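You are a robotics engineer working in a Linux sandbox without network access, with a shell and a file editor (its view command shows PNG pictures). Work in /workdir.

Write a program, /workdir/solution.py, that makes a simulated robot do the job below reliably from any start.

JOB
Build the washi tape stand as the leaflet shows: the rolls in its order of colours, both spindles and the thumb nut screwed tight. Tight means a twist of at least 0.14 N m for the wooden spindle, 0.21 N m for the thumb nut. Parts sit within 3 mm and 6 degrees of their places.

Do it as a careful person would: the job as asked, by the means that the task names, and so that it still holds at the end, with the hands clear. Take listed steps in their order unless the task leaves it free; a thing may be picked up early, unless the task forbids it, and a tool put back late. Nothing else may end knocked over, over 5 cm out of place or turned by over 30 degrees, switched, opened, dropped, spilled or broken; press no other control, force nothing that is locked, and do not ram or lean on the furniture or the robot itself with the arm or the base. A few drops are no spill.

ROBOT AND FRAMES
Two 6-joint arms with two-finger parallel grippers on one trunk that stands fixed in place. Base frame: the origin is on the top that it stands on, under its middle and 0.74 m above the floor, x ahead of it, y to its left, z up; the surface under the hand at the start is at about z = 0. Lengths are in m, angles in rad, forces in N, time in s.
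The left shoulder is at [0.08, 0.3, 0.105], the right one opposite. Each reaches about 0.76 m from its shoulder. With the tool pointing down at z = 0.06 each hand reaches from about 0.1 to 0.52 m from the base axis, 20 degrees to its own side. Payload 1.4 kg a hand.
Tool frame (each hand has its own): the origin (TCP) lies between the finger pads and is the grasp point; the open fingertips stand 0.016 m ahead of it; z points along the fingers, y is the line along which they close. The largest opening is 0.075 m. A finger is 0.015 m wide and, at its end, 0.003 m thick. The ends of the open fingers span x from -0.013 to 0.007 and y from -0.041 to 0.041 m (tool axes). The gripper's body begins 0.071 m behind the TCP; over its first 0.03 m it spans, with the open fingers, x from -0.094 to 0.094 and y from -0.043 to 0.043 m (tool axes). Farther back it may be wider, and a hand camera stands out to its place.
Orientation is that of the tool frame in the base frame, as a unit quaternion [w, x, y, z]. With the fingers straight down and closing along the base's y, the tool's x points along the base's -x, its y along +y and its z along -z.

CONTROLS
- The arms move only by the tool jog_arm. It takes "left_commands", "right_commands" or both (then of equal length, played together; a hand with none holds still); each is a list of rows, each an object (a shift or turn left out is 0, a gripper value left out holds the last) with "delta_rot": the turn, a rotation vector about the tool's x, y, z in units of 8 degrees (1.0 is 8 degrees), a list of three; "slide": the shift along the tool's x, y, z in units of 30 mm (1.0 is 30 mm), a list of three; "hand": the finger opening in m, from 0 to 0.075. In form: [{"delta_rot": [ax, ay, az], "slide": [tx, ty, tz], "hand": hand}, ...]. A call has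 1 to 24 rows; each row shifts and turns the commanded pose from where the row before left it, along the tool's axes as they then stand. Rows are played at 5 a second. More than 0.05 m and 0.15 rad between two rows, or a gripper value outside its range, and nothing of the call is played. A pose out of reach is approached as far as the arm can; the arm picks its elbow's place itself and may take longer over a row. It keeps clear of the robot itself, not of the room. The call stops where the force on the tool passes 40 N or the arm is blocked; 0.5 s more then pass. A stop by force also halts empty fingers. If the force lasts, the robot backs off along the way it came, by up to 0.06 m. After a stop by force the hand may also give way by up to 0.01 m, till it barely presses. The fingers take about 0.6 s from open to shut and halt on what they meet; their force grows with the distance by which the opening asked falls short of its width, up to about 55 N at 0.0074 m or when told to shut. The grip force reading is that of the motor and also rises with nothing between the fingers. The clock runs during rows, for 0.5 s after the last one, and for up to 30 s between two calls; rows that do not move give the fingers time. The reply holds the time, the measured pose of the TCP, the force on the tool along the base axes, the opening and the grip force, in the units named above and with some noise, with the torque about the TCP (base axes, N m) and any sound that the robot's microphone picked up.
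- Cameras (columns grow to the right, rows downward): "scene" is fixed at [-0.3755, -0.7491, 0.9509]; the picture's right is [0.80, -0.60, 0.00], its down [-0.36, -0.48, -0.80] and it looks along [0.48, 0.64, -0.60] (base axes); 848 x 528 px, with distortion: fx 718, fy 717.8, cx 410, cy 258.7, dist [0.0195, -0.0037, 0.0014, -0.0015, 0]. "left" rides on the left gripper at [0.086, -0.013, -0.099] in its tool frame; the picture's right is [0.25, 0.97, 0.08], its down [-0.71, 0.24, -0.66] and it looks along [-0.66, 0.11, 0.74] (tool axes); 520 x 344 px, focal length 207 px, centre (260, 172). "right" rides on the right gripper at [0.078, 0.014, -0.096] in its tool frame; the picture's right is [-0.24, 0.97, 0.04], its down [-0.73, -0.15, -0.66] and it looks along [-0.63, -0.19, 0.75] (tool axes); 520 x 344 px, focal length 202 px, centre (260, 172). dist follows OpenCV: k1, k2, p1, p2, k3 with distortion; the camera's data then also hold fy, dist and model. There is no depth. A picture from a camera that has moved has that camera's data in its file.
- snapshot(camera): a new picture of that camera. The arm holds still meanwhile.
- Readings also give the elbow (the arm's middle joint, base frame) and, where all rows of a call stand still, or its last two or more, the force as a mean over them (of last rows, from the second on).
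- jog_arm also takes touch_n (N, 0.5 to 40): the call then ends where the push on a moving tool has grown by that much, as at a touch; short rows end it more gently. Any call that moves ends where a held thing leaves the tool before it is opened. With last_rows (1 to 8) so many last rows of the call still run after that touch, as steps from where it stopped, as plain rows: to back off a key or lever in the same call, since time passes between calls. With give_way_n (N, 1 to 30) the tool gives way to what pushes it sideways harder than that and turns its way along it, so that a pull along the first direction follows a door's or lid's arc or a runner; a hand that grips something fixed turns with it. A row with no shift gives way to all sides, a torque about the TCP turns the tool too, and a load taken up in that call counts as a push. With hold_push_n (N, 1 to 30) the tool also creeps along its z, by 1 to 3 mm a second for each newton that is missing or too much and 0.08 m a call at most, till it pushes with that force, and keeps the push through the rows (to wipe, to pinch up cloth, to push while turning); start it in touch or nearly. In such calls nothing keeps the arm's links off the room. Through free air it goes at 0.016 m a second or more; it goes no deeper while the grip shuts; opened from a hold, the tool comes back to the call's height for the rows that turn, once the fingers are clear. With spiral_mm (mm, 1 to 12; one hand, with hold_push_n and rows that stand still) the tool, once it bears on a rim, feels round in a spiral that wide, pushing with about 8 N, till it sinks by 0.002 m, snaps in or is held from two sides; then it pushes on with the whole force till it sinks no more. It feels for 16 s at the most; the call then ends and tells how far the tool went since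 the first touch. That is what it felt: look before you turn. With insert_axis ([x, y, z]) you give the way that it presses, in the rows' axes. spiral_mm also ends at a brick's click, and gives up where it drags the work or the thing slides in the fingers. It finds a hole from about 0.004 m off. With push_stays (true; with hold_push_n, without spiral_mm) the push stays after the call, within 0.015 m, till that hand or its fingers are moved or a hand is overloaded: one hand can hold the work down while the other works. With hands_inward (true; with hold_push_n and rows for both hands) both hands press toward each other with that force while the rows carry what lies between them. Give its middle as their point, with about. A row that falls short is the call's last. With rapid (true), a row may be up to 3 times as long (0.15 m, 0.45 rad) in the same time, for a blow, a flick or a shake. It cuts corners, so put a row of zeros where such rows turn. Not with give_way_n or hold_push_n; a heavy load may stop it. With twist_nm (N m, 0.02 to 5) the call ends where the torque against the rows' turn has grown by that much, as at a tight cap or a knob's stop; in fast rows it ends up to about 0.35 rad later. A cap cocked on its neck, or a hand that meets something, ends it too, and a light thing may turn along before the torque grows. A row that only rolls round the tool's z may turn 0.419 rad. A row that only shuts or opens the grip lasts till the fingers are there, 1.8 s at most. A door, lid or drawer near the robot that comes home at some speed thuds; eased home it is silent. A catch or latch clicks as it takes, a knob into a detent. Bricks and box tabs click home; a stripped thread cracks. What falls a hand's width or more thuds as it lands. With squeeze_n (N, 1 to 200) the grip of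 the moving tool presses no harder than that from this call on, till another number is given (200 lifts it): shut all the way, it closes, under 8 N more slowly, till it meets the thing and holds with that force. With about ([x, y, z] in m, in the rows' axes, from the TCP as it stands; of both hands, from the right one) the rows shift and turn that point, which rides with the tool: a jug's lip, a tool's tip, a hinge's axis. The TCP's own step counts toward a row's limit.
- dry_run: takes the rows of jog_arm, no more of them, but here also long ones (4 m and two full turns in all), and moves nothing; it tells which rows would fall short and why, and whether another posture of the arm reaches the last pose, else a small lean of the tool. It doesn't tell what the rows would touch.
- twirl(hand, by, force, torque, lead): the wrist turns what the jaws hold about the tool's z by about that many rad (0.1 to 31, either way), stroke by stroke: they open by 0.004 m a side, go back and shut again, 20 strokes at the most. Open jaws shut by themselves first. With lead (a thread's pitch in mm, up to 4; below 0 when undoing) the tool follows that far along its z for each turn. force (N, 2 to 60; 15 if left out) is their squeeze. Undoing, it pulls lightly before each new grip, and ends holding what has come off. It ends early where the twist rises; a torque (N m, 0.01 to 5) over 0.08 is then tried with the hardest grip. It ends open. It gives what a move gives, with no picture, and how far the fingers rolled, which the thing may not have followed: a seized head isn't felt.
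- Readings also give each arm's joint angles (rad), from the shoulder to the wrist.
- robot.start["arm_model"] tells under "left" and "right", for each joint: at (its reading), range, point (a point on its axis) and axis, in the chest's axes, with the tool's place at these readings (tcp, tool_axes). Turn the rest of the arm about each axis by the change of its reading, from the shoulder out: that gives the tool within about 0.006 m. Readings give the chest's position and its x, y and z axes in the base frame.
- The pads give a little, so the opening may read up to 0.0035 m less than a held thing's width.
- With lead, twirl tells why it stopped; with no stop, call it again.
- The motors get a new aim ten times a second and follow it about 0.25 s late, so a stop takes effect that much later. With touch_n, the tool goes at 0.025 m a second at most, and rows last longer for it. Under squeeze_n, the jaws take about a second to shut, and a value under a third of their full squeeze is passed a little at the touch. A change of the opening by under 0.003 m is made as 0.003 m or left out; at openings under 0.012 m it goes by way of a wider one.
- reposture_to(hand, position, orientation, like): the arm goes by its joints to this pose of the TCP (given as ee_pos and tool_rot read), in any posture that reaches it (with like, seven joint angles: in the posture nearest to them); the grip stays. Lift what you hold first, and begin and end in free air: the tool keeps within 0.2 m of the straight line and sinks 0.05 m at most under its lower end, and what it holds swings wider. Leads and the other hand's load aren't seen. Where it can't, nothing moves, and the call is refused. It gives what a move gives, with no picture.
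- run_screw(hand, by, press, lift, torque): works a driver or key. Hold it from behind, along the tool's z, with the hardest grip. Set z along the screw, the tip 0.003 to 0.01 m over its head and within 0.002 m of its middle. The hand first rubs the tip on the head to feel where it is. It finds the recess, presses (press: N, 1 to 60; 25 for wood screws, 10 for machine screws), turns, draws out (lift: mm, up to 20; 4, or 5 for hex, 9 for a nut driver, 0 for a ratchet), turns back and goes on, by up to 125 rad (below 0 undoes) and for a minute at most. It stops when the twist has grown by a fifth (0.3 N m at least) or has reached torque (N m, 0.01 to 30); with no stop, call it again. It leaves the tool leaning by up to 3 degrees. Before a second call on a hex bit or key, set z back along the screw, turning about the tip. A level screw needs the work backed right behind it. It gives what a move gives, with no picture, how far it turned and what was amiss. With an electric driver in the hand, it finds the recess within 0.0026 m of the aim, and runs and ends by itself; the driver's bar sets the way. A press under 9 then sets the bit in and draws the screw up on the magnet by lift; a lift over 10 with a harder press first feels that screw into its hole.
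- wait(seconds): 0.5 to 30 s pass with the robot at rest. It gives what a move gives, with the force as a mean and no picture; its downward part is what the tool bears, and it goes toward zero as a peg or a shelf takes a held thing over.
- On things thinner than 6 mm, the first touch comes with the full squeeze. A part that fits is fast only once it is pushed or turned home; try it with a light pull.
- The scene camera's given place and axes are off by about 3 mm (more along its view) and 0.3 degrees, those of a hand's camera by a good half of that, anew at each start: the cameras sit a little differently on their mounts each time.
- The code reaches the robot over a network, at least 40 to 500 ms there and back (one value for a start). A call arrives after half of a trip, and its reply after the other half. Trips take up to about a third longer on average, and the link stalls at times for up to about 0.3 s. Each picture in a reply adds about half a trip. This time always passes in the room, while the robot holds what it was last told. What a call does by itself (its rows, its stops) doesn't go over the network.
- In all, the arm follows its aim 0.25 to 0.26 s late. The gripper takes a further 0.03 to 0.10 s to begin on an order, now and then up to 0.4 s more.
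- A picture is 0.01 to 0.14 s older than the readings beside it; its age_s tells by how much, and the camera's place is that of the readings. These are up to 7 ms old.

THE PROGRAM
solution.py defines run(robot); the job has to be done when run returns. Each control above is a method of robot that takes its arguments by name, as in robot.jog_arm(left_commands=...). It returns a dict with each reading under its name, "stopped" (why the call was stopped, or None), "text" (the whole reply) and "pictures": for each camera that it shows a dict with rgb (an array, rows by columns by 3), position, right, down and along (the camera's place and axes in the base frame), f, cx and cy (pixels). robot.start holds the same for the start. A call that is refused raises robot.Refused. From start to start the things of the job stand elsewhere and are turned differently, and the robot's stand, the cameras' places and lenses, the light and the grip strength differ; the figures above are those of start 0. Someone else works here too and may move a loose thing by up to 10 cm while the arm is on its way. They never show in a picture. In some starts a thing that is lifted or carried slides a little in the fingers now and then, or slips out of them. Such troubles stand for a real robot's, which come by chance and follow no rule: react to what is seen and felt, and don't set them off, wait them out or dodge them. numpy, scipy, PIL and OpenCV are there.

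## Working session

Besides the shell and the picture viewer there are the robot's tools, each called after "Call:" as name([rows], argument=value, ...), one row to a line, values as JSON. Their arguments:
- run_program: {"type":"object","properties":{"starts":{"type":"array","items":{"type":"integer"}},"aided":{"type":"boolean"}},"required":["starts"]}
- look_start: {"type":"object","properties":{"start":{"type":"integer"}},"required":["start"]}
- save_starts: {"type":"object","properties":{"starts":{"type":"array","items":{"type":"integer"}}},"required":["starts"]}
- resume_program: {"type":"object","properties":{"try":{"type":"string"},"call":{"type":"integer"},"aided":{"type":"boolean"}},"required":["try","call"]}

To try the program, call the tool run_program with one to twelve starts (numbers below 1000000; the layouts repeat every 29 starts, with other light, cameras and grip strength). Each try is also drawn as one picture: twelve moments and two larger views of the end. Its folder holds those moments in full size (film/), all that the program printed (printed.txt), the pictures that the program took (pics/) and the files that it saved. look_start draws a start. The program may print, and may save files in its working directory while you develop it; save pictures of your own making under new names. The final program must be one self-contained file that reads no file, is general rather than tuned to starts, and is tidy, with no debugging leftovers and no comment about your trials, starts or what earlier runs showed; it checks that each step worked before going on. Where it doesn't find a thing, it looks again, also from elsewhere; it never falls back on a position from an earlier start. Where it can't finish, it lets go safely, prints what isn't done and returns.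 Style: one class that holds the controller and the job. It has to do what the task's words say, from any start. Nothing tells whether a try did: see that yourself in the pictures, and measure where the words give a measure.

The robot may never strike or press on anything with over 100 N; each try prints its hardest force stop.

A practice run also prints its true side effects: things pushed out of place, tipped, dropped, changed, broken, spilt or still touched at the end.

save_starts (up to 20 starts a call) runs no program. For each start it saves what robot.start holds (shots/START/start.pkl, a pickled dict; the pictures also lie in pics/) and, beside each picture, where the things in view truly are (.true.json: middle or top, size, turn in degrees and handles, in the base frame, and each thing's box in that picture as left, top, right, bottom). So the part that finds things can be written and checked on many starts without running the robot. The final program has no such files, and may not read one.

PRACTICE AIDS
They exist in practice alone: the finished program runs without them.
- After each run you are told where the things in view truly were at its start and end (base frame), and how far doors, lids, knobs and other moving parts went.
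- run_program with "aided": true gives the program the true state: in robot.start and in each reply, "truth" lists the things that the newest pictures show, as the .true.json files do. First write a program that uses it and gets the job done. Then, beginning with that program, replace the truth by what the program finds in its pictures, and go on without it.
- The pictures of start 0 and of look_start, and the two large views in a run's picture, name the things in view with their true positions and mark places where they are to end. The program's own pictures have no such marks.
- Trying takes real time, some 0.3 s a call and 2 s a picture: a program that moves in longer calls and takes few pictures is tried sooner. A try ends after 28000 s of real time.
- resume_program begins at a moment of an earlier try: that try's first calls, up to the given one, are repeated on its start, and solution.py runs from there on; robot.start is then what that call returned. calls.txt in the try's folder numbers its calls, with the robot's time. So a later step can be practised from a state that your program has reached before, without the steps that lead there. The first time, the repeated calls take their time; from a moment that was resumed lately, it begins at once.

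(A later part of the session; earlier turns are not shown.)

```bash
cd /workdir && cat src/g_carry.py
```

```text
    # ---------------------------------------------------------------- fetching parts

    def _free_poses(self, part):
        """Some poses on bare table where a part could be put down to be taken again."""
        points = TABLE[45:115:4, ::4].reshape(-1, 3)
        edge = cv2.distanceTransform(np.uint8(self.bare), cv2.DIST_L2, 5)[45:115:4, ::4].ravel() * CELL
        reach = np.max([length((points - arm.origin)[:, :2]) for arm in self.arms.values()], 0)
        merit = np.minimum(np.minimum(self._room(points, part), edge), 0.08) - 0.15 * np.maximum(reach - 0.4, 0)
        spots = []
        for k in np.argsort(-merit)[:200]:
            if len(spots) < 10 and all(length(points[k] - spot) > 0.05 for spot in spots):
                spots.append(points[k])
        ways = [(np.eye(3), part.shape.middle[2])]
        if part.kind == "bar" or part.R[2, 2] < 0.7:
            ways += [self._lying(part, direction) for direction in np.arange(0.5, 6.28, np.pi / 3)]
        for spot in spots:
            for R, height in ways:
                p = spot + height * UP - R @ part.shape.middle
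                shadow = (p + part.shape.edges[::7, 0] @ R.T) * [1, 1, 0]
                if self._is_bare(shadow + 0.012 * unit(shadow - spot)).all() and self._room(shadow, part).min() > 0.015:
                    yield p, R

    def _plan(self, part, aside=False):
        """Choose the arm and the grasp for a part, if there is any, and the stop at which to put it down.

        There is no stop if the grasp can take it to its seat, unless it is only to be put `aside`.
        """
        shifts = GRIPS[part.kind].shifts
        arms, holds = list(self.arms.values()), self._holds(part, shifts)
        off_centre = 20 * np.repeat(np.abs(shifts), len(TILTS))
        grasps = [self._reaches(arm, part, holds, part.p, part.R, (0, 0.035)) for arm in arms]
        here = np.array([reach.cost.min(1) for reach in grasps])
        there = np.where(off_centre, np.inf, [self._seat_reaches(arm, part, holds).cost.min(1) for arm in arms])
        stops, onward = [None], [there]
        if aside or self.setbacks or (here + there).min() > there.min() + 2:
            stops += self._free_poses(part)
            via = np.array([[self._reaches(arm, part, holds, *stop, (0, 0.035)).cost.min(1) for arm in arms]
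                            for stop in stops[1:]]).reshape(-1, *there.shape) + off_centre
            for _ in range(2):
                onward = [there, *(via + 1.2 + (via + np.min(onward, 0)).min((1, 2), keepdims=True))]
            if aside:
                onward = [there + np.inf, *via]
        total = np.array([reach.cost for reach in grasps]) + np.min(onward, 0)[..., None]
        for best in np.argsort(total, None)[:min(np.isfinite(total).sum(), 30)]:
            a, hold, turn = np.unravel_index(best, total.shape)
            stop = stops[np.array(onward)[:, a, hold].argmin()]
            self.say('plan', part.name, arms[a].name, 'cost', total[a, hold, turn], here.min(), there.min(), 'tilt', np.degrees(TILTS[hold % len(TILTS)]), shifts[hold // len(TILTS)], 'via', stop and (stop[0], stop[1][2, 2])) #D
            plan = Record(arm=arms[a], part=part, p=grasps[a].p[hold, turn], R=grasps[a].R[hold, turn], stop=stop)
            if self._admits(plan.arm, plan.p, plan.R, part.opening):
                return plan
        return None

    def _plan_clearing(self, part):
        """A plan to put aside the loose part that most crowds a part or its seat."""
        crowded = np.array([part.p + part.R @ part.shape.middle, self._over(part, 0.05)[0]])
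        gaps = [(distance_to(other.shape.solids, (crowded - other.p) @ other.R).min(), k)
                for k, other in enumerate(self.to_do) if other is not part and other.carrier is None]
        for gap, k in sorted(gaps):
            if self.setbacks and gap < 0.08 and (plan := self._plan(self.to_do[k], aside=True)):
                return plan
        raise RuntimeError(f"no grasp takes the {part.name} to its place")

    def _pick(self, arm, part, p, R):
        """Take a part from the table with the tool at a pose."""
        self.handled = part
        offset, axes = (p - part.p) @ part.R, part.R.T @ R
        self._make_way_for(arm)
        above = p + self._headroom(arm, p, R, 0.04) * UP
        self._travel(arm, self._joints_for(arm, above, R), part.opening)
        for rise in (0.012, 0.002):
            self.covariance[part.slot, part.slot] += self._resting_doubt(part.kind, part.R, 0.002, 0.03)
            if self._is_gone(part, self._look(arm, part)):
                raise RuntimeError(f"the {part.name} is not where it was")
            self._glide(arm, part.p + part.R @ offset + rise * UP, part.R @ axes)
        self._settle(arm, part.p + part.R @ offset, (0.0007, 0.0005, 0.0007))
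        self._seize(arm, part)
        arm.held = part
        self._hand_over(part, arm)
        self._add_doubt(part, [0.0005, 0.005, 0.0005, 0.05, 0.01, 0.05])
        self._centre_in_jaws(part)
        self.say('seized', arm.gap * 1e3, part.p * 1e3, arm.force) #D
        self._rise(arm, 0.035)

    def _check_hold(self, arm, least=0.002):
        """Make sure that the jaws still have their part, and see how it sits in them."""
        part = arm.held
        if not self._feels(arm, part):
            raise RuntimeError(f"the {part.name} has slipped out")
        for slide in (least, 0.006, 0.012):
            spread = [0.3 * slide, 0.0002, 0.3 * slide, 0.002, 15 * slide, 0.002]
            ways = np.c_[twists(PINCH, np.eye(3), part.p) * spread, np.r_[slide * UP @ self._tool(arm)[1], 0, 0, 0]]
            self.covariance[part.slot, part.slot] += ways @ ways.T
            scores = self._look(arm, part)
            if scores.get(part.name, 1) >= MATCH:
                break
        return scores

    def _set_down(self, arm, p, R):
        """Put the held part on the table at a pose."""
        part = arm.held
        reach = self._reaches(arm, part, None, p, R, (0.002, 0.025))
        if np.isinf(reach.cost.min()):
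            raise RuntimeError(f"the {part.name} cannot be put down there")
        like = reach.R[0, reach.cost.argmin()]
        self._travel(arm, self._joints_for(arm, *self._tool_for(arm, p + 0.025 * UP, R, like)))
        self._check_hold(arm)
        self._glide(arm, *self._tool_for(arm, p + 0.005 * UP, R, like))
        self._glide(arm, *self._tool_for(arm, p - 0.002 * UP, R, like), free=False)
        self._let_go(arm)
        self.say('set down', part.p * 1e3, part.R[:, 2], arm.force) #D
        self._rest(part, np.r_[part.p[:2], p[2]], R, 0.002, 0.03)
        self._rise(arm, 0.04)

    def _put_aside(self, arm):
        """Leave the held part at a free place, letting go of it as low as the hand can get."""
        part = arm.held
        for height in (0, 0.004, 0.01, 0.02):
            for p, R in self._free_poses(part):
                with suppress(RuntimeError):
                    self._set_down(arm, p + height * UP, R)
                if not arm.held or not self._feels(arm, part):
                    return

    def _fetch(self, part):
        """Get a part into a hand that can take it to its seat, and give that arm."""
        for _ in range(6):
            plan = self._plan(part) or self._plan_clearing(part)
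            self._pick(plan.arm, plan.part, plan.p, plan.R)
            if plan.stop is None:
                return plan.arm
            self._set_down(plan.arm, *plan.stop)
            self._find_missing(part)
        raise RuntimeError(f"the {part.name} gets no nearer to its place")
```

```bash
cd /workdir && sed -n 318,340p src/a_head.py; sed -n 1,62p src/b_ctrl.py; sed -n 300,330p src/b_ctrl.py
```

```text
    return ((pixels > margin) & (pixels < np.array(view.image.shape[1::-1]) - 1 - margin)).all(-1)


def sample(image, pixels):
    """An image's values at a two-dimensional array of pixels."""
    return cv2.remap(image, np.clip(pixels, -9, 9999).astype(np.float32), None, cv2.INTER_LINEAR,
                     borderMode=cv2.BORDER_REPLICATE)


def chroma(colours):
    """Colours as complex numbers whose angle is the hue; grey is zero."""
    return colours @ np.exp(2j * np.pi / 3 * np.arange(3)).astype(np.complex64)


def hue_error(tints, colour):
    """How many degrees the hues of some chroma values lie from a named colour."""
    return np.abs(np.degrees(np.angle(tints * np.exp(-1j * np.radians(HUES[colour])))))


class StandBuilder:
    """The robot's controller, its picture of the table, and the job."""

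    def __init__(self, robot):
        self.robot = robot
        self.arms = {name: self._make_arm(name, k) for k, name in enumerate(("left", "right"))}
        self.left, self.right = self.arms.values()
        self.busy = self.left
        self.scene_slot = slice(2 * len(ARM_SPREAD), 2 * len(ARM_SPREAD) + 6)
        self.parts = []
        self.base = self._make_part("base", "base", None, None)
        studs, tube_top = (-STUD_OFFSET, STUD_OFFSET), PLATE_TOP + TUBE_LENGTH
        self.rolls = [self._make_part(f"{colour} roll", "roll", colour,
                                      seat(x, PLATE_TOP + k * ROLL_HEIGHT, PLATE_TOP + SPINDLE_LENGTH, 0.001, 0.075))
                      for k, layer in enumerate(ROLL_LAYERS) for colour, x in zip(layer, studs)]
        bar = self._make_part("keeper bar", "bar", "wood", seat(0, tube_top, ROD_TOP, 0.0005, 0.086))
        spindles = [self._make_part(f"{side} spindle", "spindle", "wood",
                                    seat(x, PLATE_TOP, STUD_TOP, 0.0004, twist=SPINDLE_TWIST))
                    for side, x in zip(("left", "right"), studs)]
        tube = self._make_part("brass tube", "tube", "brass", seat(0, PLATE_TOP, ROD_TOP, 0.0005, 0.087))
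        nut = self._make_part("thumb nut", "nut", "brass",
                              seat(0, tube_top + BAR_HEIGHT, ROD_TOP, 0.0004, twist=NUT_TWIST))
        self.to_do = [*spindles, tube, *self.rolls, bar, nut]
        self.handled = self.to_do[0]
        self.setbacks = 0
        self.false_alarms = set()
        self.errors = np.zeros(self.scene_slot.stop)
        self.covariance = np.zeros((self.parts[-1].slot.stop,) * 2)
        self._doubt_calibration()
        self.table_colour = {}
        self.feet = [solid(0, high, radius, half, arm.origin[:2])
                     for arm in self.arms.values() for high, radius, half in FOOT]
        self.floor = ABOVE_ALL
        self.wall = np.full(TABLE.shape[1], NEAREST_WALL)
        self.bare = np.zeros(TABLE.shape[:2], bool)
        self.random = np.random.default_rng(0)
        self._read(robot.start)
        self.cameras = {name: self._describe_camera(arm) for name, arm in self.arms.items()}

    def _make_arm(self, name, index):
        """An arm's geometry, taken from the robot's model, and its changing state."""
        model = self.robot.start["arm_model"][name]
        joints = [0, 1, 3, 4, 5, 6]
        chest = np.array(self.robot.start["chest position"])
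        q, points = np.array(model["at"])[joints], np.array(model["point"])[joints] + chest
        side = 1 if name == "left" else -1
        links = np.diff(points, axis=0) @ about("z", -side * q[0])
        pitch = q[1] + q[2] + q[3]
        arm = Record(name=name, side=side, limits=np.array(model["range"])[joints],
                     origin=np.array([*points[0, :2], points[1, 2]]), shoulder=links[0, 0], upper=length(links[1]),
                     fore=length(links[2]), crook=q[1] + q[2] - np.arctan2(links[2, 0], links[2, 2]),
                     wrist=links[3] @ [np.sin(pitch), 0, np.cos(pitch)], tool=np.zeros(3),
                     slot=slice(index * len(ARM_SPREAD), (index + 1) * len(ARM_SPREAD)),
                     q=q, aim=None, moves=np.zeros(6), lag=JOINT_LAG, play=0.0, gap=FULL_OPENING,
                     twist=0.0, pull=0.0, held=None)
        wrist, axes = self._forward(arm, q)[:2]
        arm.tool = (model["tcp"] + chest - wrist) @ axes
        aside = about("z", side * 1.1)
        arm.parked = self._inverse(arm, arm.origin + aside @ [0.2, 0, 0.13], aside @ about("y", -0.4) @ TOOL_DOWN)
        upper_arm = np.linspace(*self._forward(arm, arm.parked)[2][1:3], 4)[1:]
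        arm.parked_solids = [solid(z - 0.07, z + 0.06, 0.07, at=(x, y)) for x, y, z in upper_arm]
        return arm
        """
        last, swing = arm.q, 0.3 if options.get("rapid") else 0.14
        aims = [arm.q if arm.aim is None else arm.aim]
        for q in path:
            sense = np.sign(q - last) * (np.abs(q - last) > 0.0008)
            aim = np.clip(q + sense * arm.lag, *arm.limits.T)
            p, R = self._forward(arm, np.linspace(aims[-1], aim, 9))[:2]
            turn = length(rotation_vector(R[1:] @ R[:-1].transpose(0, 2, 1))).max()
            count = int(8 * max(length(np.diff(p, axis=0)).max() / pace, turn / swing)) + 1
            aims.extend(np.linspace(aims[-1], aim, count + 1)[1:])
            last = q
        text = self._jog(arm, self._rows(arm, aims, opening), **options)
        short = length(self._forward(arm, arm.q)[0] - self._forward(arm, last)[0])
        arm.aim = aims[-1]
        if "leant on" in text:
            raise RuntimeError(f"the {arm.name} arm touched something")
        if "would meet" in text and short > 0.004:
            arm.aim, arm.moves = None, np.zeros(6)
            self.say('shied', short * 1e3) #D
            if short > 0.012:
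                raise RuntimeError(f"the {arm.name} arm would meet the robot's body")
        elif free:
            miss = np.clip(arm.q - last, -0.03, 0.03) * np.abs(sense)
            arm.moves += np.abs(sense)
            arm.aim = arm.aim + miss * np.maximum(1 / (arm.moves + 0.5), 0.2)
            arm.lag = np.clip(arm.lag - 0.06 * sense * miss * (arm.moves > 2), 0.4 * JOINT_LAG, 2 * JOINT_LAG)
```

```bash
cd /workdir && cat src/h_mount.py
```

```text
    # ---------------------------------------------------------------- mounting parts

    def _over(self, part, height):
        """The pose on the axis of a part's seat at a height."""
        return self.base.p + self.base.R @ [part.seat.x, 0, height], self.base.R

    def _height(self, part):
        return self._frame(part)[0][2]

    def _off_axis(self, part):
        return length(self._frame(part)[0] - self._over(part, self._height(part))[0])

    def _seat_reaches(self, arm, part, holds, top=None):
        """Like _reaches, for a part on its seat's axis. With a thread, `stroke` tells how far it can then be turned."""
        def down_to(height):
            rise = (top or part.seat.entry + 0.008) - height
            return self._reaches(arm, part, holds, *self._over(part, height), (0, rise))

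        if part.kind == "roll":
            # A roll slides the last bit by itself; a longer one only where the hand has no room farther down.
            reach = down_to(max(part.seat.z, 0.03))
            reach.cost = np.minimum(reach.cost, down_to(max(part.seat.z, 0.048)).cost + 4)
            return reach
        reach = down_to(part.seat.z + 0.004 * (part.kind == "nut"))
        if part.seat.twist:
            ahead = np.array([np.roll(reach.cost, k, 1) for k in range(17)])
            steps = np.cumprod(np.isfinite(ahead), 0).sum(0) - 1
            reach.stroke = steps * TURN_STEP
            cost = 0.3 * reach.cost + 24 / np.maximum(steps, 1) + 12 * (1 + reach.R[..., 2, 2])
            reach.cost = np.where(steps > 3, cost, np.inf)
        return reach

    def _line_up(self, arm, like, offset):
        """Bring the held part just above the top of what it goes onto. Tells whether the base was there."""
        part = arm.held
        entry, play = part.seat.entry, part.seat.play
        self._make_way_for(arm)
        self._travel(arm, self._joints_for(arm, *self._tool_for(arm, *self._over(part, entry + 0.014), like)))
        self._add_doubt(self.base, [0.001, 0.001, 0, 0, 0, 0.01])
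        if self._is_gone(self.base, self._check_hold(arm), MATCH):
            return False
        p, R = self._over(part, entry + 0.004)
        self._glide(arm, *self._tool_for(arm, p + offset, R, like))
        self._check_hold(arm, 0.0005)
        for _ in range(7):
            point = self._frame(part)[0]
            joints, axes = self._true_arm(arm, arm.q)[2:]
            arc = np.cross(axes[1], point - joints[1])
            target = self._over(part, entry)[0] + offset + 0.003 * arc / arc[2]
            if not self._nudge(arm, point, target - point, (play, 0.001, play)):
                break
        self.say('lined up', _, self.where(part)) #D
        return True

    def _lower(self, arm, depth):
        """Lower the held part by the shoulder alone, so that the other joints keep it lined up."""
        self._nudge(arm, self._frame(arm.held)[0], -depth * UP, (np.inf, 0, np.inf), free=False)
        self.say('first', self.where(arm.held), arm.force) #D

    def _push(self, arm, depth, radii=(), turn=0.0):
        """Aim the held part, upright, some way below where it is; on the way rub it round in circles, or turn it."""
        part = arm.held
        point = self._frame(part)[0]
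        p, R = self._tool_for(arm, point, self.base.R, self._tool(arm)[1])
        radii = np.r_[np.repeat(radii, 7), 0]
        turns = about("z", np.linspace(0, turn, len(radii) + 1)[1:])
        p, R = point + turns @ (p - point), turns @ R
        on_top = radii.any() and depth > 0 and point[2] > part.seat.entry - 0.005
        way = self._give(arm, self._joints_for(arm, p, R), point) if on_top else UP
        stray = point - self._over(part, point[2])[0]
        p += radii[:, None] * about("z", 0.9 * np.arange(len(radii)))[..., 0] - depth * way
        self._trace(arm, p - unit(stray) * np.clip(length(stray) - 0.0025, 0, 0.002), R, free=False)
        sunk = point[2] - self._height(part)
        self.say('push', depth * 1e3, len(radii), turn, 'sunk', sunk * 1e3, self.where(arm.held), arm.force, arm.twist) #D
        return sunk

    def _slide_on(self, arm):
        """Lower the lined-up part onto its seat, working it past whatever it catches on. Tells whether it got there."""
        part = arm.held
        self._lower(arm, 0.008)
        rubs = 0
        caught = self._height(part) > part.seat.entry - 0.0025
        while self._height(part) > part.seat.clear:
            if caught:
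                rubs += 1
                if rubs > (2 if self._height(part) > part.seat.entry - 0.004 else 5):
                    return False
                self._push(arm, 0.0025, np.array([0.0015, 0.0025, 0.0035, 0.0015]) * (1 if rubs % 2 else 1.5))
            caught = self._push(arm, 0.006) < 0.003
            if self._off_axis(part) > 0.008:
                return False
        heights = np.arange(part.seat.z - 0.001, max(self._height(part), part.seat.z), 0.002)
        p, R = self._tool_for(arm, self._frame(part)[0] * [1, 1, 0], self.base.R, self._tool(arm)[1])
        room = self._clearance(arm, self._joints_for(arm, p + np.outer(heights, UP), R), arm.gap, spare=[part])[1]
        lowest = heights[np.argmax(room >= min(0.001, room[-1]))] if part.kind == "roll" else heights[0]
        self._glide(arm, p + lowest * UP, R, free=False, pace=0.008)
        self.say('down', lowest * 1e3, self.where(part), arm.force) #D
        for _ in range(3):
            if self._height(part) > lowest + 0.004:
                self._push(arm, 0.006, (0.002,))
        self._check_hold(arm)
        p, R = self._frame(part)
        highest = p[2] + BAR_HALF[0] * abs(R[2, 0]) * (part.kind == "bar")
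        self.say('checked', self.where(part), highest * 1e3) #D
        return highest < lowest + 0.007 and self._off_axis(part) < 0.005

    def _start_thread(self, arm, stroke):
        """Turn the lined-up part onto its thread. Tells whether it then holds against a light pull."""
        self._lower(arm, 0.007)
        self._push(arm, 0.003, (0.002, 0.004, 0.006, 0.004, 0.002))
        self._push(arm, 0.004, (0.002, 0.002, 0), -stroke)
        return self._is_fast(arm)

    def _is_fast(self, arm, radii=()):
        """Whether the held part withstands a pull that is too light to lift the base."""
        risen = 0.0
        for pull in (0.007, 0.009, 0.011):
            risen -= self._push(arm, -pull, radii)
            if risen > 0.0045 or arm.pull > 4:
                break
        return risen <= 0.0045

    def _leave_on_seat(self, arm):
        part = arm.held
        self._let_go(arm)
        self._seat(part, part.seat.z + THREAD_LENGTH * bool(part.seat.twist))

    def _lift_off(self, arm):
        """Lift the held part clear of its seat by light pulls, or leave it there if it does not come."""
        while arm.held and self._height(arm.held) < arm.held.seat.entry + 0.005:
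            if self._is_fast(arm) and self._is_fast(arm, (0.002,)):
                self._leave_on_seat(arm)

    def _put_on(self, part):
        """Fetch a part and leave it on its seat, or on the first turn of its thread."""
        arm = self._fetch(part)
        for attempt in range(16):
            reach = self._seat_reaches(arm, part, None, part.seat.entry)
            if np.isinf(reach.cost.min()):
                raise RuntimeError(f"the {part.name} sits badly in the jaws")
            best = 0, reach.cost.argmin()
            offset = 0.001 * np.sqrt(max(attempt - 1, 0)) * about("z", 2.4 * attempt)[:, 0]
            if not self._line_up(arm, reach.R[best], offset):
                self._rise(arm, max(ABOVE_ALL - self._height(part), 0.005))
                self._find_again(self.base)
            elif self._start_thread(arm, reach.stroke[best]) if part.seat.twist else self._slide_on(arm):
                self._leave_on_seat(arm)
            else:
                self._lift_off(arm)
            if not arm.held:
                return
        raise RuntimeError(f"the {part.name} does not go on")

    def _plan_strokes(self, part):
        """Choose the arm, the grasp and the angle of the strokes with which a part is screwed down."""
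        holds, top = self._holds(part), part.seat.z + THREAD_LENGTH
        reaches = [(arm, self._seat_reaches(arm, part, holds, top)) for arm in self.arms.values()]
        arm, reach = min(reaches, key=lambda pair: pair[1].cost.min() + 2 * (pair[0] is not self.busy))
        if np.isinf(reach.cost.min()):
            raise RuntimeError(f"no hand can turn the {part.name}")
        best = np.unravel_index(reach.cost.argmin(), reach.cost.shape)
        self.say('screw', arm.name, np.degrees(TILTS[best[0]]), np.degrees(reach.stroke[best])) #D
        return Record(arm=arm, part=part, hold=holds[0][best[0]], R=reach.R[best], angle=reach.stroke[best])

    def _wound(self, stroke):
        """How far through a stroke the hand is."""
        turn = heading(stroke.R[:, 1]) - heading(self._tool(stroke.arm)[1][:, 1])
        return stroke.angle / 2 + wrap(turn - stroke.angle / 2)

    def _stroke_pose(self, stroke, angle):
        R = about("z", -angle) @ stroke.R
        return self._frame(stroke.part)[0] - R @ stroke.hold, R

    def _wind(self, stroke, end, step=0.27, sink=0.0, **options):
        """Swing the hand round a part's axis up to an angle of its stroke."""
        start = self._wound(stroke)
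        p, R = self._stroke_pose(stroke, np.linspace(start, end, int(abs(end - start) / step) + 2)[1:])
        self._trace(stroke.arm, p - sink * UP, R, rapid=step > 0.14, free=not sink, **options)

    def _tighten(self, stroke):
        """Lean on a snug part with the hardest grip. Tells whether it bears well over the twist that counts as tight.

        The twist is read with the joints' friction and some noise in it, hence the margins.
        """
        arm, needed, twists = stroke.arm, stroke.part.seat.twist, []
        self._wind(stroke, stroke.angle / 2 - 0.3)
        self._seize(arm, stroke.part, 200)
        for angle in stroke.angle / 2 + np.linspace(-0.25, 0.3, 10):
            self._wind(stroke, angle, 0.1, 0.002)
            twists.append(arm.twist)
            if twists[-1] > needed + 0.24 or sum(twists[-3:]) / 3 > needed + 0.15:
                self.say('tightened', np.array(twists)) #D
                return True
        self.say('not tightened', np.array(twists)) #D
        return False

    def _screw_down(self, part):
        """Turn a started part stroke by stroke until it is tight."""
        stroke = self._plan_strokes(part)
        arm = stroke.arm
        self._make_way_for(arm)
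        angle = self._wound(stroke)
        away = length(self._tool(arm)[0] - self._stroke_pose(stroke, angle)[0])
        if away > 0.012 or not -0.4 < angle < stroke.angle + 0.4:
            q = self._joints_for(arm, *self._stroke_pose(stroke, stroke.angle / 2))
            self._travel(arm, self._raised(arm, q, 0.03), part.opening)
            self._look(arm, part)
            self._glide(arm, *self._stroke_pose(stroke, stroke.angle / 2))
        for _ in range(int(2 * np.pi * (THREAD_LENGTH / THREAD_PITCH + 5) / stroke.angle)):
            self._wind(stroke, 0)
            self._add_doubt(part, [0, 0, 0.0004, 0, 0, 0])
            self._look(arm, part)
            self._settle(arm, self._stroke_pose(stroke, self._wound(stroke))[0], (0.003, 0.002, 0.003))
            nearly_down = part.p[2] < part.seat.z + 0.002
            self._seize(arm, part, 28)
            try:
                self._wind(stroke, stroke.angle, 0.13 if nearly_down else 0.27, 0.001, twist_nm=0.18)
                snug = arm.twist > 0.17
            except RuntimeError as e: #D
                self.say('stop', str(e)[26:120]) #D
                snug = True #D
            except RuntimeError:
                snug = True
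            part.p[2] = max(part.p[2] - THREAD_PITCH * self._wound(stroke) / (2 * np.pi), part.seat.z)
            self.say('stroke', _, self._wound(stroke), 'z', part.p[2] * 1e3, 'twist', arm.twist, arm.force, self.true(part)) #D
            self._grip(arm, part.opening)
            if snug:
                tight = self._tighten(stroke)
                self._grip(arm, part.opening)
                self._add_doubt(self.base, [0.002, 0.002, 0, 0, 0, 0.03])
                if tight and part.p[2] < part.seat.z + 0.003:
                    return
        raise RuntimeError(f"the {part.name} does not get tight")

    # ---------------------------------------------------------------- the job

    def _mount(self, part):
        """Do one step of the leaflet, from whatever state the part is in."""
        self.handled = part
        self._find_missing(part)
        if part.carrier is not self.base:
            self._put_on(part)
        if part.seat.twist:
            self._screw_down(part)
        arm = self.busy
        self._withdraw(arm)
        if self._is_gone(part, self._look(arm, part)) and part.misses:
            raise RuntimeError(f"the {part.name} is not on its seat")
        self.say('MOUNTED', part.name, part.p * 1e3, self.true(part), self.true(self.base)) #D

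    def _recover(self):
        """After a setback, get the hands empty and clear, and mark the part last handled to be looked for again."""
        part = self.handled
        arm = part.carrier if self._is_arm(part.carrier) else self.busy
        if arm.held and self._feels(arm, part):
            self._make_way_for(arm)
            if self.base.p is not None and self._off_axis(part) < 0.02:
                self._lift_off(arm)
        if arm.held and self._feels(arm, part):
            self._put_aside(arm)
        part.misses = 2
        if arm.held:
            self._let_go(arm)
        else:
            self._grip(arm, max(min(arm.gap, FULL_OPENING), part.opening))
        self._withdraw(arm)

    def _do_step(self, part):
        """Mount a part, and try anew after each of the first few setbacks."""
        self.setbacks, self.false_alarms = 0, set()
        self.checkpoint(part.name) #D
        while True:
            try:
                if self.setbacks:
                    self._recover()
                return self._mount(part)
            except (RuntimeError, ValueError, self.robot.Refused):
                self.setback() #D
                self.setbacks += 1
                if self.setbacks > 7:
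                    raise

    def _stand_down(self):
        """Leave both hands empty and clear of the work."""
        for arm in self.arms.values():
            for _ in range(3):
                with suppress(RuntimeError, ValueError, self.robot.Refused):
                    if arm.held or (self.to_do and arm is self.busy):
                        self._recover()
                    self._park(arm)
                    break

    def build(self):
        """Do the whole job, and say what is left undone if it cannot be finished."""
        try:
            self._survey()
            while self.to_do:
                self._do_step(self.to_do[0])
                del self.to_do[0]
            print("The stand is built.")
        except Exception as trouble:
            self.setback() #D
            print(f"Gave up: {trouble}. Not mounted, or not tight: {', '.join(part.name for part in self.to_do)}.")
        self._stand_down()


def run(robot):
    StandBuilder(robot).build()
```

```bash
cd /workdir && cat src/d_find.py; cat dev.py full.py drop1.py rp.py s.sh
```

```text
    # ---------------------------------------------------------------- finding parts

    def _patches(self, view, part):
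        """The patches on the table that have a part's colour and about its size, as their middle pixel and heading."""
        brightness, tint = view.image @ np.full(3, 1 / 3, np.float32), self._figure(view, part.colour)[..., 1]
        if part.colour:
            saturation = tint / (brightness + 0.2) * (tint > 0.93 * np.abs(view.tints))
            masks = [saturation > 0.12, saturation > 0.25]
        else:
            masks = [brightness < level for level in (0.35, 0.5, 0.62, 0.75)]
        unknown = np.ones(brightness.shape, np.uint8)
        for body, p, R, _ in self._bodies() if part.colour else []:
            if self._in_sight(view, p) and length(p - view.p) > 0.12:
                pixels = np.int32(project(view, p + body.edges[:, 0] @ R.T) + 0.5)
                cv2.fillConvexPoly(unknown, cv2.convexHull(pixels), 0)
        if part.colour:
            masks.append(masks[0] & cv2.erode(unknown, np.ones((3, 3))))
        for mask in masks:
            mask = cv2.morphologyEx(np.uint8(mask), cv2.MORPH_CLOSE if part.colour else cv2.MORPH_OPEN, np.ones((3, 3)))
            for contour in cv2.findContours(mask, cv2.RETR_LIST, cv2.CHAIN_APPROX_NONE)[0]:
                if len(contour) > 24 and cv2.contourArea(contour, True) < -50:
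                    (x, y), sides, angle = cv2.minAreaRect(np.float32(cast(view, contour[:, 0], 0.01)[:, :2]))
                    size = max(sides) / (2 * part.shape.size)
                    if 0.5 < size < 2.2 and (TABLE[0, 0, :2] < (x, y)).all() and (TABLE[-1, -1, :2] > (x, y)).all():
                        yield np.array(cv2.minAreaRect(contour)[0]), np.radians(angle + 90 * (sides[1] > sides[0]))

    @staticmethod
    def _lying(part, direction):
        """The orientation of a part that lies in a direction, and the height of its middle."""
        if part.kind == "bar":
            return about("z", direction), BAR_HEIGHT / 2
        return about("z", direction) @ about("y", np.pi / 2), GRIPS[part.kind].width / 2

    def _ways_to_rest(self, part, direction, fallen):
        """How a part may rest with its length in a direction. One that has fallen may lean or stand on its edge."""
        ways = [(about("z", direction), part.shape.middle[2])]
        if part.kind in ("spindle", "tube"):
            ways += [self._lying(part, direction + turn) for turn in (0, np.pi)]
        if fallen:
            leans = spin(0.008 / part.shape.size * about("z", direction + np.arange(4) * np.pi / 2)[..., 0])
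            ways = [(lean @ R, height + 0.008) for R, height in ways[-2:] for lean in leans]
            ways += [self._lying(part, turn) for turn in np.arange(0, 6.2, 0.52) if part.kind in ("roll", "nut")]
        return ways

    def _is_over_plate(self, point):
        return self.base.p is not None and (np.abs((point - self.base.p) @ self.base.R)[:2] < PLATE_HALF).all()

    def _is_taken(self, point, part, margin):
        """Whether another part or a leaflet is known to be at a point."""
        for body, p, R, _ in self._bodies(part):
            local = (point - p) @ R
            if min(distance_to(body.solids, local), length(local - body.middle) - 0.01) < margin:
                return True
        return self.bare.any() and point[0] > np.interp(point[1], TABLE[0, :, 1], self.wall) + 0.005

    def _evidence(self, part, p, R, views, penalty=0.4):
        """How strongly some views speak for a part resting at a pose. A view that speaks against it costs a penalty."""
        doubt = self._resting_doubt(part.kind, R, 0.002, 0.04)
        fits = [self._fit(view, part, p, R, doubt) for view in views if self._in_sight(view, p)]
        return sum(max(fit.score - 0.55, -penalty) * fit.share * min(fit.extent / 50, 1) for fit in fits if fit)

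    def _refine(self, part, fit, views):
        """Improve the pose of a leaning part, which no one view tells well, by other views."""
        doubt = np.linalg.inv(np.linalg.inv(self._resting_doubt(part.kind, fit.R, 0.007, 0.12)) + 0.1 * fit.information)
        for view in 2 * views:
            new = self._in_sight(view, fit.p) and self._fit(view, part, fit.p, fit.R, doubt)
            if new and new.score > MATCH:
                fit.p, fit.R = new.p, new.R
                doubt = np.linalg.inv(np.linalg.inv(doubt) + 0.1 * new.information)

    def _sightings(self, part, views, fallen):
        """Fits of a part to single views, at places where nothing else is known to be. Each comes with its view."""
        places = []
        for view in views:
            for pixel, direction in self._patches(view, part):
                for R, height in self._ways_to_rest(part, direction, fallen):
                    middle = cast(view, pixel, height + PLATE_TOP)
                    if not self._is_over_plate(middle):
                        middle = cast(view, pixel, height)
                    p = middle - R @ part.shape.middle
                    if sum(length(place - p) < 0.012 for place in places) > (12 if fallen else 3):
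                        continue
                    if fallen or not self._is_taken(middle + (0.007 - height) * UP, part, 0.006):
                        fit = self._fit(view, part, p, R, self._resting_doubt(part.kind, R, 0.004, 0.12))
                        if fit and fit.score > 0.65 and fit.share > 0.6:
                            places.append(fit.p)
                            if is_askew(fit.R):
                                self._refine(part, fit, views)
                            if not self._is_taken(fit.p + fit.R @ part.shape.middle, part, 0.002):
                                yield fit, view

    def _find(self, part, views, needed, fallen=False):
        """Search views for a part that rests on the table or the base. Tells whether there was the evidence needed."""
        part.p, part.carrier, part.misses = None, None, 0
        penalty = 0.4 if needed > 0.4 else 0.05
        candidates = [(self._evidence(part, fit.p, fit.R, views, penalty) * (0.75 if anyhow else 1), fit, view)
                      for anyhow in {False, fallen} for fit, view in self._sightings(part, views, anyhow)]
        evidence, fit, view = max(candidates, key=lambda candidate: candidate[0], default=(0, None, None))
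        self.debug = candidates #D
        if len(views) > 1: self.say('find', part.name, len(views), evidence, fit and fit.p * 1e3, fit and fit.R[:, 2]) #D
        if evidence < needed:
            return False
        self._rest(part, fit.p, fit.R, 0.05, 0.3)
        with self._recalled(view):
            self._learn(self._relative_motion(view, part, part.p), fit.information, np.zeros(6))
        self.covariance[part.slot, part.slot] += self._resting_doubt(part.kind, part.R, 0.001, 0.02)
        return True

    @contextmanager
    def _recalled(self, view):
        """For a while, take an arm to be as it was when its camera took a view."""
        arm = view.arm or self.left
        present = arm.q, arm.play
        arm.q, arm.play = view.posture or present
        yield
        arm.q, arm.play = present

    def _read_label(self, views):
        """Turn the base's frame so that its label faces -y. Tells whether the views show on which side that is."""
        p, R = self._frame(self.base)
        along = np.linspace(-0.07, 0.07, 57)
        on_label, off_label = np.abs(along) < LABEL_HALF - 0.003, np.abs(along) > LABEL_HALF + 0.005
        vote = 0.0
        for view in views:
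            side = np.sign((view.p - p) @ R[:, 1])
            points = p + np.c_[along, 0 * along + side * (PLATE_HALF[1] + 0.0005), 0 * along + 0.0105] @ R.T
            shown = ~self._hidden(view, points, self._bodies(self.base))
            if min(shown[on_label].sum(), shown[off_label].sum()) > 8:
                brightness = sample(view.image, project(view, points)[None])[0].mean(1)
                contrast = np.median(brightness[shown & on_label]) - np.median(brightness[shown & off_label])
                ray = view.p - points.mean(0)
                height = 0.012 * view.focal[0] * abs(ray @ R[:, 1]) / (ray @ ray)
                vote += side * np.clip(height - 2.5, 0, 3) * np.clip(contrast / 0.07 - 1, -1, 2)
        if vote > 0:
            self.base.R = R @ about("z", np.pi)
        self.say('label', vote, np.degrees(heading(self.base.R[:, 0]))) #D
        return abs(vote) > 4

    def _map_table(self, views):
        """Find where the table is bare but for the kit, and from that where the leaflets stand."""
        seen, plain = np.zeros((2, *TABLE.shape[:2]))
        for view in views:
            pixels, rays = project(view, TABLE), view.p - TABLE
            weight = (unit(rays)[..., 2] > 0.45) * in_frame(view, pixels) * view.focal[0] / length(rays)
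            if view.arm:
                weight *= sample(self.cameras[view.arm.name].clear, pixels)
            else:
                weight *= [~self._behind_robot(view, row) for row in TABLE]
            smooth = cv2.GaussianBlur(view.image, (0, 0), 0.8)
            brightness = smooth.mean(2)
            rough = cv2.morphologyEx(brightness, cv2.MORPH_GRADIENT, np.ones((5, 5))) > 0.11 * brightness
            odd = rough | (np.abs(chroma(smooth)) > 0.09 * brightness) | (brightness < 0.5)
            seen += weight
            plain += weight * sample(np.float32(~odd), pixels)
        bare = (plain > 0.5 * seen) | (self._room(TABLE) < 0.014)
        bare = cv2.morphologyEx(np.uint8(bare), cv2.MORPH_OPEN, cv2.getStructuringElement(cv2.MORPH_ELLIPSE, (7, 7)))
        regions = cv2.connectedComponents(bare)[1]
        self.bare = regions == np.bincount(regions[(self._room(TABLE) < 0.01) & (bare > 0)], minlength=1).argmax()
        far = TABLE[:, 0, 0] > NEAREST_WALL
        open_ahead = cv2.morphologyEx(np.uint8(self.bare), cv2.MORPH_CLOSE, np.ones((9, 9)))[far]
        y = TABLE[0, :, 1]
        on_table = cv2.erode(np.uint8(self.bare.sum(0) > 20), np.ones(19)).ravel() > 0
        self.wall = np.interp(y, y[on_table], NEAREST_WALL + CELL * np.cumprod(open_ahead, 0).sum(0)[on_table])

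    def _room(self, points, without=None):
        """How far points on the table are from the nearest part."""
        return np.min([distance_to(body.solids, (points + 0.007 * UP - p) @ R)
                       for body, p, R, _ in self._bodies(without)], 0)

"""Development harness: logging proxy, checkpoints."""
import sys,pickle,time,os,traceback
sys.path.insert(0,'/workdir')
from core import *
import core
np.set_printoptions(precision=2,suppress=True,linewidth=220)
def packed(r): return dict(r,pictures={c:dict(p,rgb=cv2.imencode('.png',p['rgb'])[1]) for c,p in r.get('pictures',{}).items()})
class Proxy:
    dry=False
    def __init__(s,robot):
        s._r=robot;s.start=dict(robot.start);s.Refused=robot.Refused
        s.log=[('start',{},packed(s.start))];s.last=s.start;s.truth=s.start.get('truth');s.base=0
    def __getattr__(s,name):
        def f(**k):
            r=getattr(s._r,name)(**k);s.log.append((name,k,packed(r)))
            if 'time' in r: s.last=r
            if r.get('truth'): s.truth=r['truth']
            extra=[x for x in r.get('text','').split('\n') if x and not x.startswith(('left','right','chest','time','stops so'))]
            if name!='snapshot' and 'torque grew' not in r.get('text','') and any(w in ' '.join(extra) for w in('hear','sound','thud','crack','click','stop','short')): print('TEXT',s.n,extra)
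            return r
        return f
    @property
    def n(s): return s.base+len(s.log)-1
def fmt(x):
    if isinstance(x,(float,np.floating)): return '%.2f'%x
    if isinstance(x,np.ndarray): return '['+' '.join(('%.1f' if np.abs(x).max()>1.001 else '%.2f')%v for v in x.ravel())+']'
    if isinstance(x,(tuple,list)): return '('+' '.join(fmt(v) for v in x)+')'
    return str(x)
def say(b,*a): print('#%d %.0fs'%(b.robot.n,b.robot.last['time']),*[fmt(x) for x in a],flush=True)
STATES=[]
def said(b,v,arm):
    h=arm.held;sc=v.scores;v.seen={k:bool(x>=MATCH) for k,x in sc.items()}
    STATES.append((b.robot.n,v.p,v.R,v.gap,{p.name:b._frame(p) for p in b._known_parts()},dict(v.seen),sc))
    b.say(' look',sum(x==True for x in v.seen.values()),'base',sc.get('base'),[(n[:6],sc[n]) for n,x in v.seen.items() if x==False],*(('held',sc.get(h.name),h.p*1e3,h.R[:2,2]*57.3) if h else ()))
def where(b,part,seat=None):
    p,R=b._frame(part);l=(p-b.base.p)@b.base.R
    l[0]-=np.round(l[0]/STUD_OFFSET)*STUD_OFFSET
    return l*1e3,R[:2,2]*57.3
def true(b,part):
    p,R=b._frame(part);key=part.name.split()[0] if part.kind=='roll' else ''
    L=[t for t in b.robot.truth or [] if key in t['name'] and part.kind in t['name']]
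    if not L: return ''
    t=min(L,key=lambda t:length(p[:2]-t['centre'][:2]));return 'T',np.r_[t['centre'][:2],t['foot_top_z'][0]]*1e3,int(t['yaw']),t['tilt']
def checkpoint(b,tag):
    r=b.robot;b.robot=None
    pickle.dump((r.n,b),open(f'ck_{r.n}.pkl','wb'));b.robot=r
    b.say('== STEP',tag)
def setback(b):
    e=sys.exc_info()[1];b.say('SETBACK',repr(e)[:150])
    if type(e) is not RuntimeError: traceback.print_exc(file=sys.stdout)
for f in (say,said,where,true,checkpoint,setback): setattr(StandBuilder,f.__name__,f)
def restore(robot,path):
    n,b=pickle.load(open(path,'rb'));b.robot=robot;robot.base=n
    for part in b.parts: part.shape=SHAPES[part.kind]
    return b
def harness(robot,main):
    so=sys.stdout;sys.stdout=open('out.txt','w',buffering=1)
    r=Proxy(robot)
    try: main(r)
    except Exception:
        traceback.print_exc(file=sys.stdout);print(traceback.format_exc()[-400:],file=so)
    import resource;print('MEM',resource.getrusage(0).ru_maxrss//1024,'CPU',int(time.process_time()))
    pickle.dump(r.log,open('log.pkl','wb'));pickle.dump((r.base,STATES),open('states.pkl','wb'))
    sys.stdout=so
import sys,glob; sys.path.insert(0,'/workdir')
from dev import *
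def main(r): StandBuilder(r).build()
def run(robot): harness(robot,main)
"""practice: put parts into awkward places by opening the jaws there, and take views of them"""
import sys,glob; sys.path.insert(0,'/workdir')
from dev import *
rng=np.random.default_rng(1)
def awkward(b,part):
    others=[o for o in b._known_parts() if o is not part and o.carrier is None and o.kind in('roll','bar')]
    for _ in range(60):
        a=rng.uniform(0,6.28);d=about('z',a)[:,0]
        if rng.random()<.4 or not others:
            side=rng.choice([-1,1]);d=side*b.base.R[:,1];edge=b.base.p+b.base.R@[rng.uniform(-.07,.07),side*.035,.018]
        else:
            o=others[rng.integers(len(others))]
            if o.kind=='bar': d=o.R[:,1]*rng.choice([-1,1])
            edge=o.p+d*(.022 if o.kind=='roll' else .014)+UP*o.shape.height
        R,h=(np.eye(3),part.shape.middle[2])
        if part.kind in('spindle','tube','bar'): R,h=b._lying(part,heading(d)+rng.choice([0,np.pi])+rng.normal()*.3)
        mid=edge+d*part.shape.size*rng.uniform(.2,.65)+UP*(h+rng.uniform(.012,.03))
        if b._is_bare(mid+d*.03) and length(mid[:2]-[.06,.3])>.16: yield mid-R@part.shape.middle,R
def drop(b,arm):
    part=arm.held
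    for p,R in awkward(b,part):
        reach=b._reaches(arm,part,None,p,R,(0,.02))
        if reach.cost.min()<6:
            b._travel(arm,b._joints_for(arm,*b._tool_for(arm,p,R,reach.R[0,reach.cost.argmin()])))
            b._grip(arm,part.opening);b.robot.wait(seconds=1);b.say('DROPPED',part.name,p*1e3)
            raise RuntimeError('practice drop')
done=set()
pick=StandBuilder._pick
def _pick(b,arm,part,p,R):
    pick(b,arm,part,p,R)
    if part.name not in done: done.add(part.name);drop(b,arm)
StandBuilder._pick=_pick
again=StandBuilder._find_again
def _again(b,part):
    b.checkpoint('again '+part.name)
    try: again(b,part)
    finally:
        key=part.name.split()[0] if part.kind=='roll' else ''
        b.say('AGAIN',part.name,part.p is not None and ((part.p+part.R@part.shape.middle)*1e3,np.degrees(np.arccos(np.clip(part.R[2,2],-1,1)))),[(np.array(t['centre'])*1e3,t['tilt']) for t in b.robot.truth or [] if key in t['name'] and part.kind in t['name'] and 'cap' not in t['name']])
StandBuilder._find_again=_again
def main(r):
    b=StandBuilder(r);b._survey()
    for part in b.to_do:
        b.setbacks,b.false_alarms=0,set();b.say('== PART',part.name)
        for k in range(6):
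            try:
                if k: b._recover()
                b.handled=part;b._find_missing(part)
                while (pl:=b._plan(part) or b._plan_clearing(part)).part is not part:
                    b.say('CLEARING',pl.part.name);pick(b,pl.arm,pl.part,pl.p,pl.R);b._set_down(pl.arm,*pl.stop);b._find_missing(part)
                b._pick(pl.arm,part,pl.p,pl.R);b._check_hold(pl.arm);b._put_aside(pl.arm)
                b.say('OK',part.name,k,pl.arm.held is None,b.true(part))
                if pl.arm.held: b._recover()
                break
            except RuntimeError: b.setback();b.setbacks+=1
        else:
            b.say('LOST',part.name)
            if part.p is None: b.parts.remove(part)
def run(robot): harness(robot,main)
"""replay of logged looks"""
import glob,functools
from dev import *
from mont import mont
@functools.lru_cache(3)
def load(run):
    run=glob.glob('runs/'+run+'*')[0]
    log=pickle.load(open(run+'/log.pkl','rb'));base,S=pickle.load(open(run+'/states.pkl','rb'))
    return run,log,base,{s[0]:s for s in S}
def dec(pic): return dict(pic,rgb=cv2.imdecode(pic['rgb'],1))
@functools.lru_cache(3)
def builder(run):
    run,log,base,S=load(run)
    n,b=pickle.load(open(sorted(glob.glob(run+'/ck_*.pkl'))[0],'rb'))
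    for part in b.parts: part.shape=SHAPES[part.kind]
    return b
def replay(run,n):
    b=builder(run);run,log,base,S=load(run)
    _,p,R,gap,poses,seen,sc=S[n]
    k=n-base
    while 'left_ee_pos' not in log[k][2]: k-=1
    b._read(log[k][2])
    (cam,pic),=log[n-base][2]['pictures'].items()
    for part in b.parts:
        part.carrier=None;part.p,part.R=poses.get(part.name,(None,np.eye(3)))
    v=b._make_view(cam,dec(pic));v.p,v.R=p,R
    return b,v,sc
def draw(v,fits,box,z=3):
    im=(255*np.clip(v.image*0.7,0,1)**0.8).astype(np.uint8)[...,::-1]
    im=cv2.resize(im,None,fx=z,fy=z,interpolation=cv2.INTER_CUBIC)
    for f in fits:
        if f:
            o,good=f.dbg
            for u,g in zip(o.pixels,good): cv2.circle(im,tuple((u*z+z/2).astype(int).tolist()),1,(0,255,0) if g else (0,0,255),-1)
    return im[z*box[1]:z*box[3],z*box[0]:z*box[2]]
if __name__=='__main__':
    ims=[];names=[]
    for item in sys.argv[1].split():
        run,n,key=item.split(':');b,v,sc=replay(run,int(n))
        P=[p for p in b.parts if key in p.name]
        fits=[b._fit(v,p,p.p,p.R,np.diag([.001,.001,.001,.02,.02,.02])**2) for p in P]
        c=np.clip(project(v,P[0].p+P[0].R@P[0].shape.middle).astype(int),65,[455,279]).tolist()
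        ims.append(draw(v,fits,[c[0]-65,c[1]-65,c[0]+65,c[1]+65]));names.append(n+' '+' '.join('%.2f'%f.score for f in fits if f))
    cv2.imwrite('tmp/m1.jpg',mont(ims,min(4,len(ims)),1,names))
#!/bin/bash
for d in runs/$1*; do echo "== $d" $(awk '/== STEP/{if(n)printf "%s",c; n=1;c=0} /lined up/{c++} END{print c}' $d/out.txt) $(grep -c 'not tightened' $d/out.txt); grep -E 'SETBACK|tight route|shied|TEXT|Gave|Error' $d/out.txt | grep -v 'TEXT.*held thing left' | sed -E 's/RuntimeError//; s/; the commanded.*//; s/was stopped: stopped in//' | head -${2:-12} | cut -c1-150; done
```

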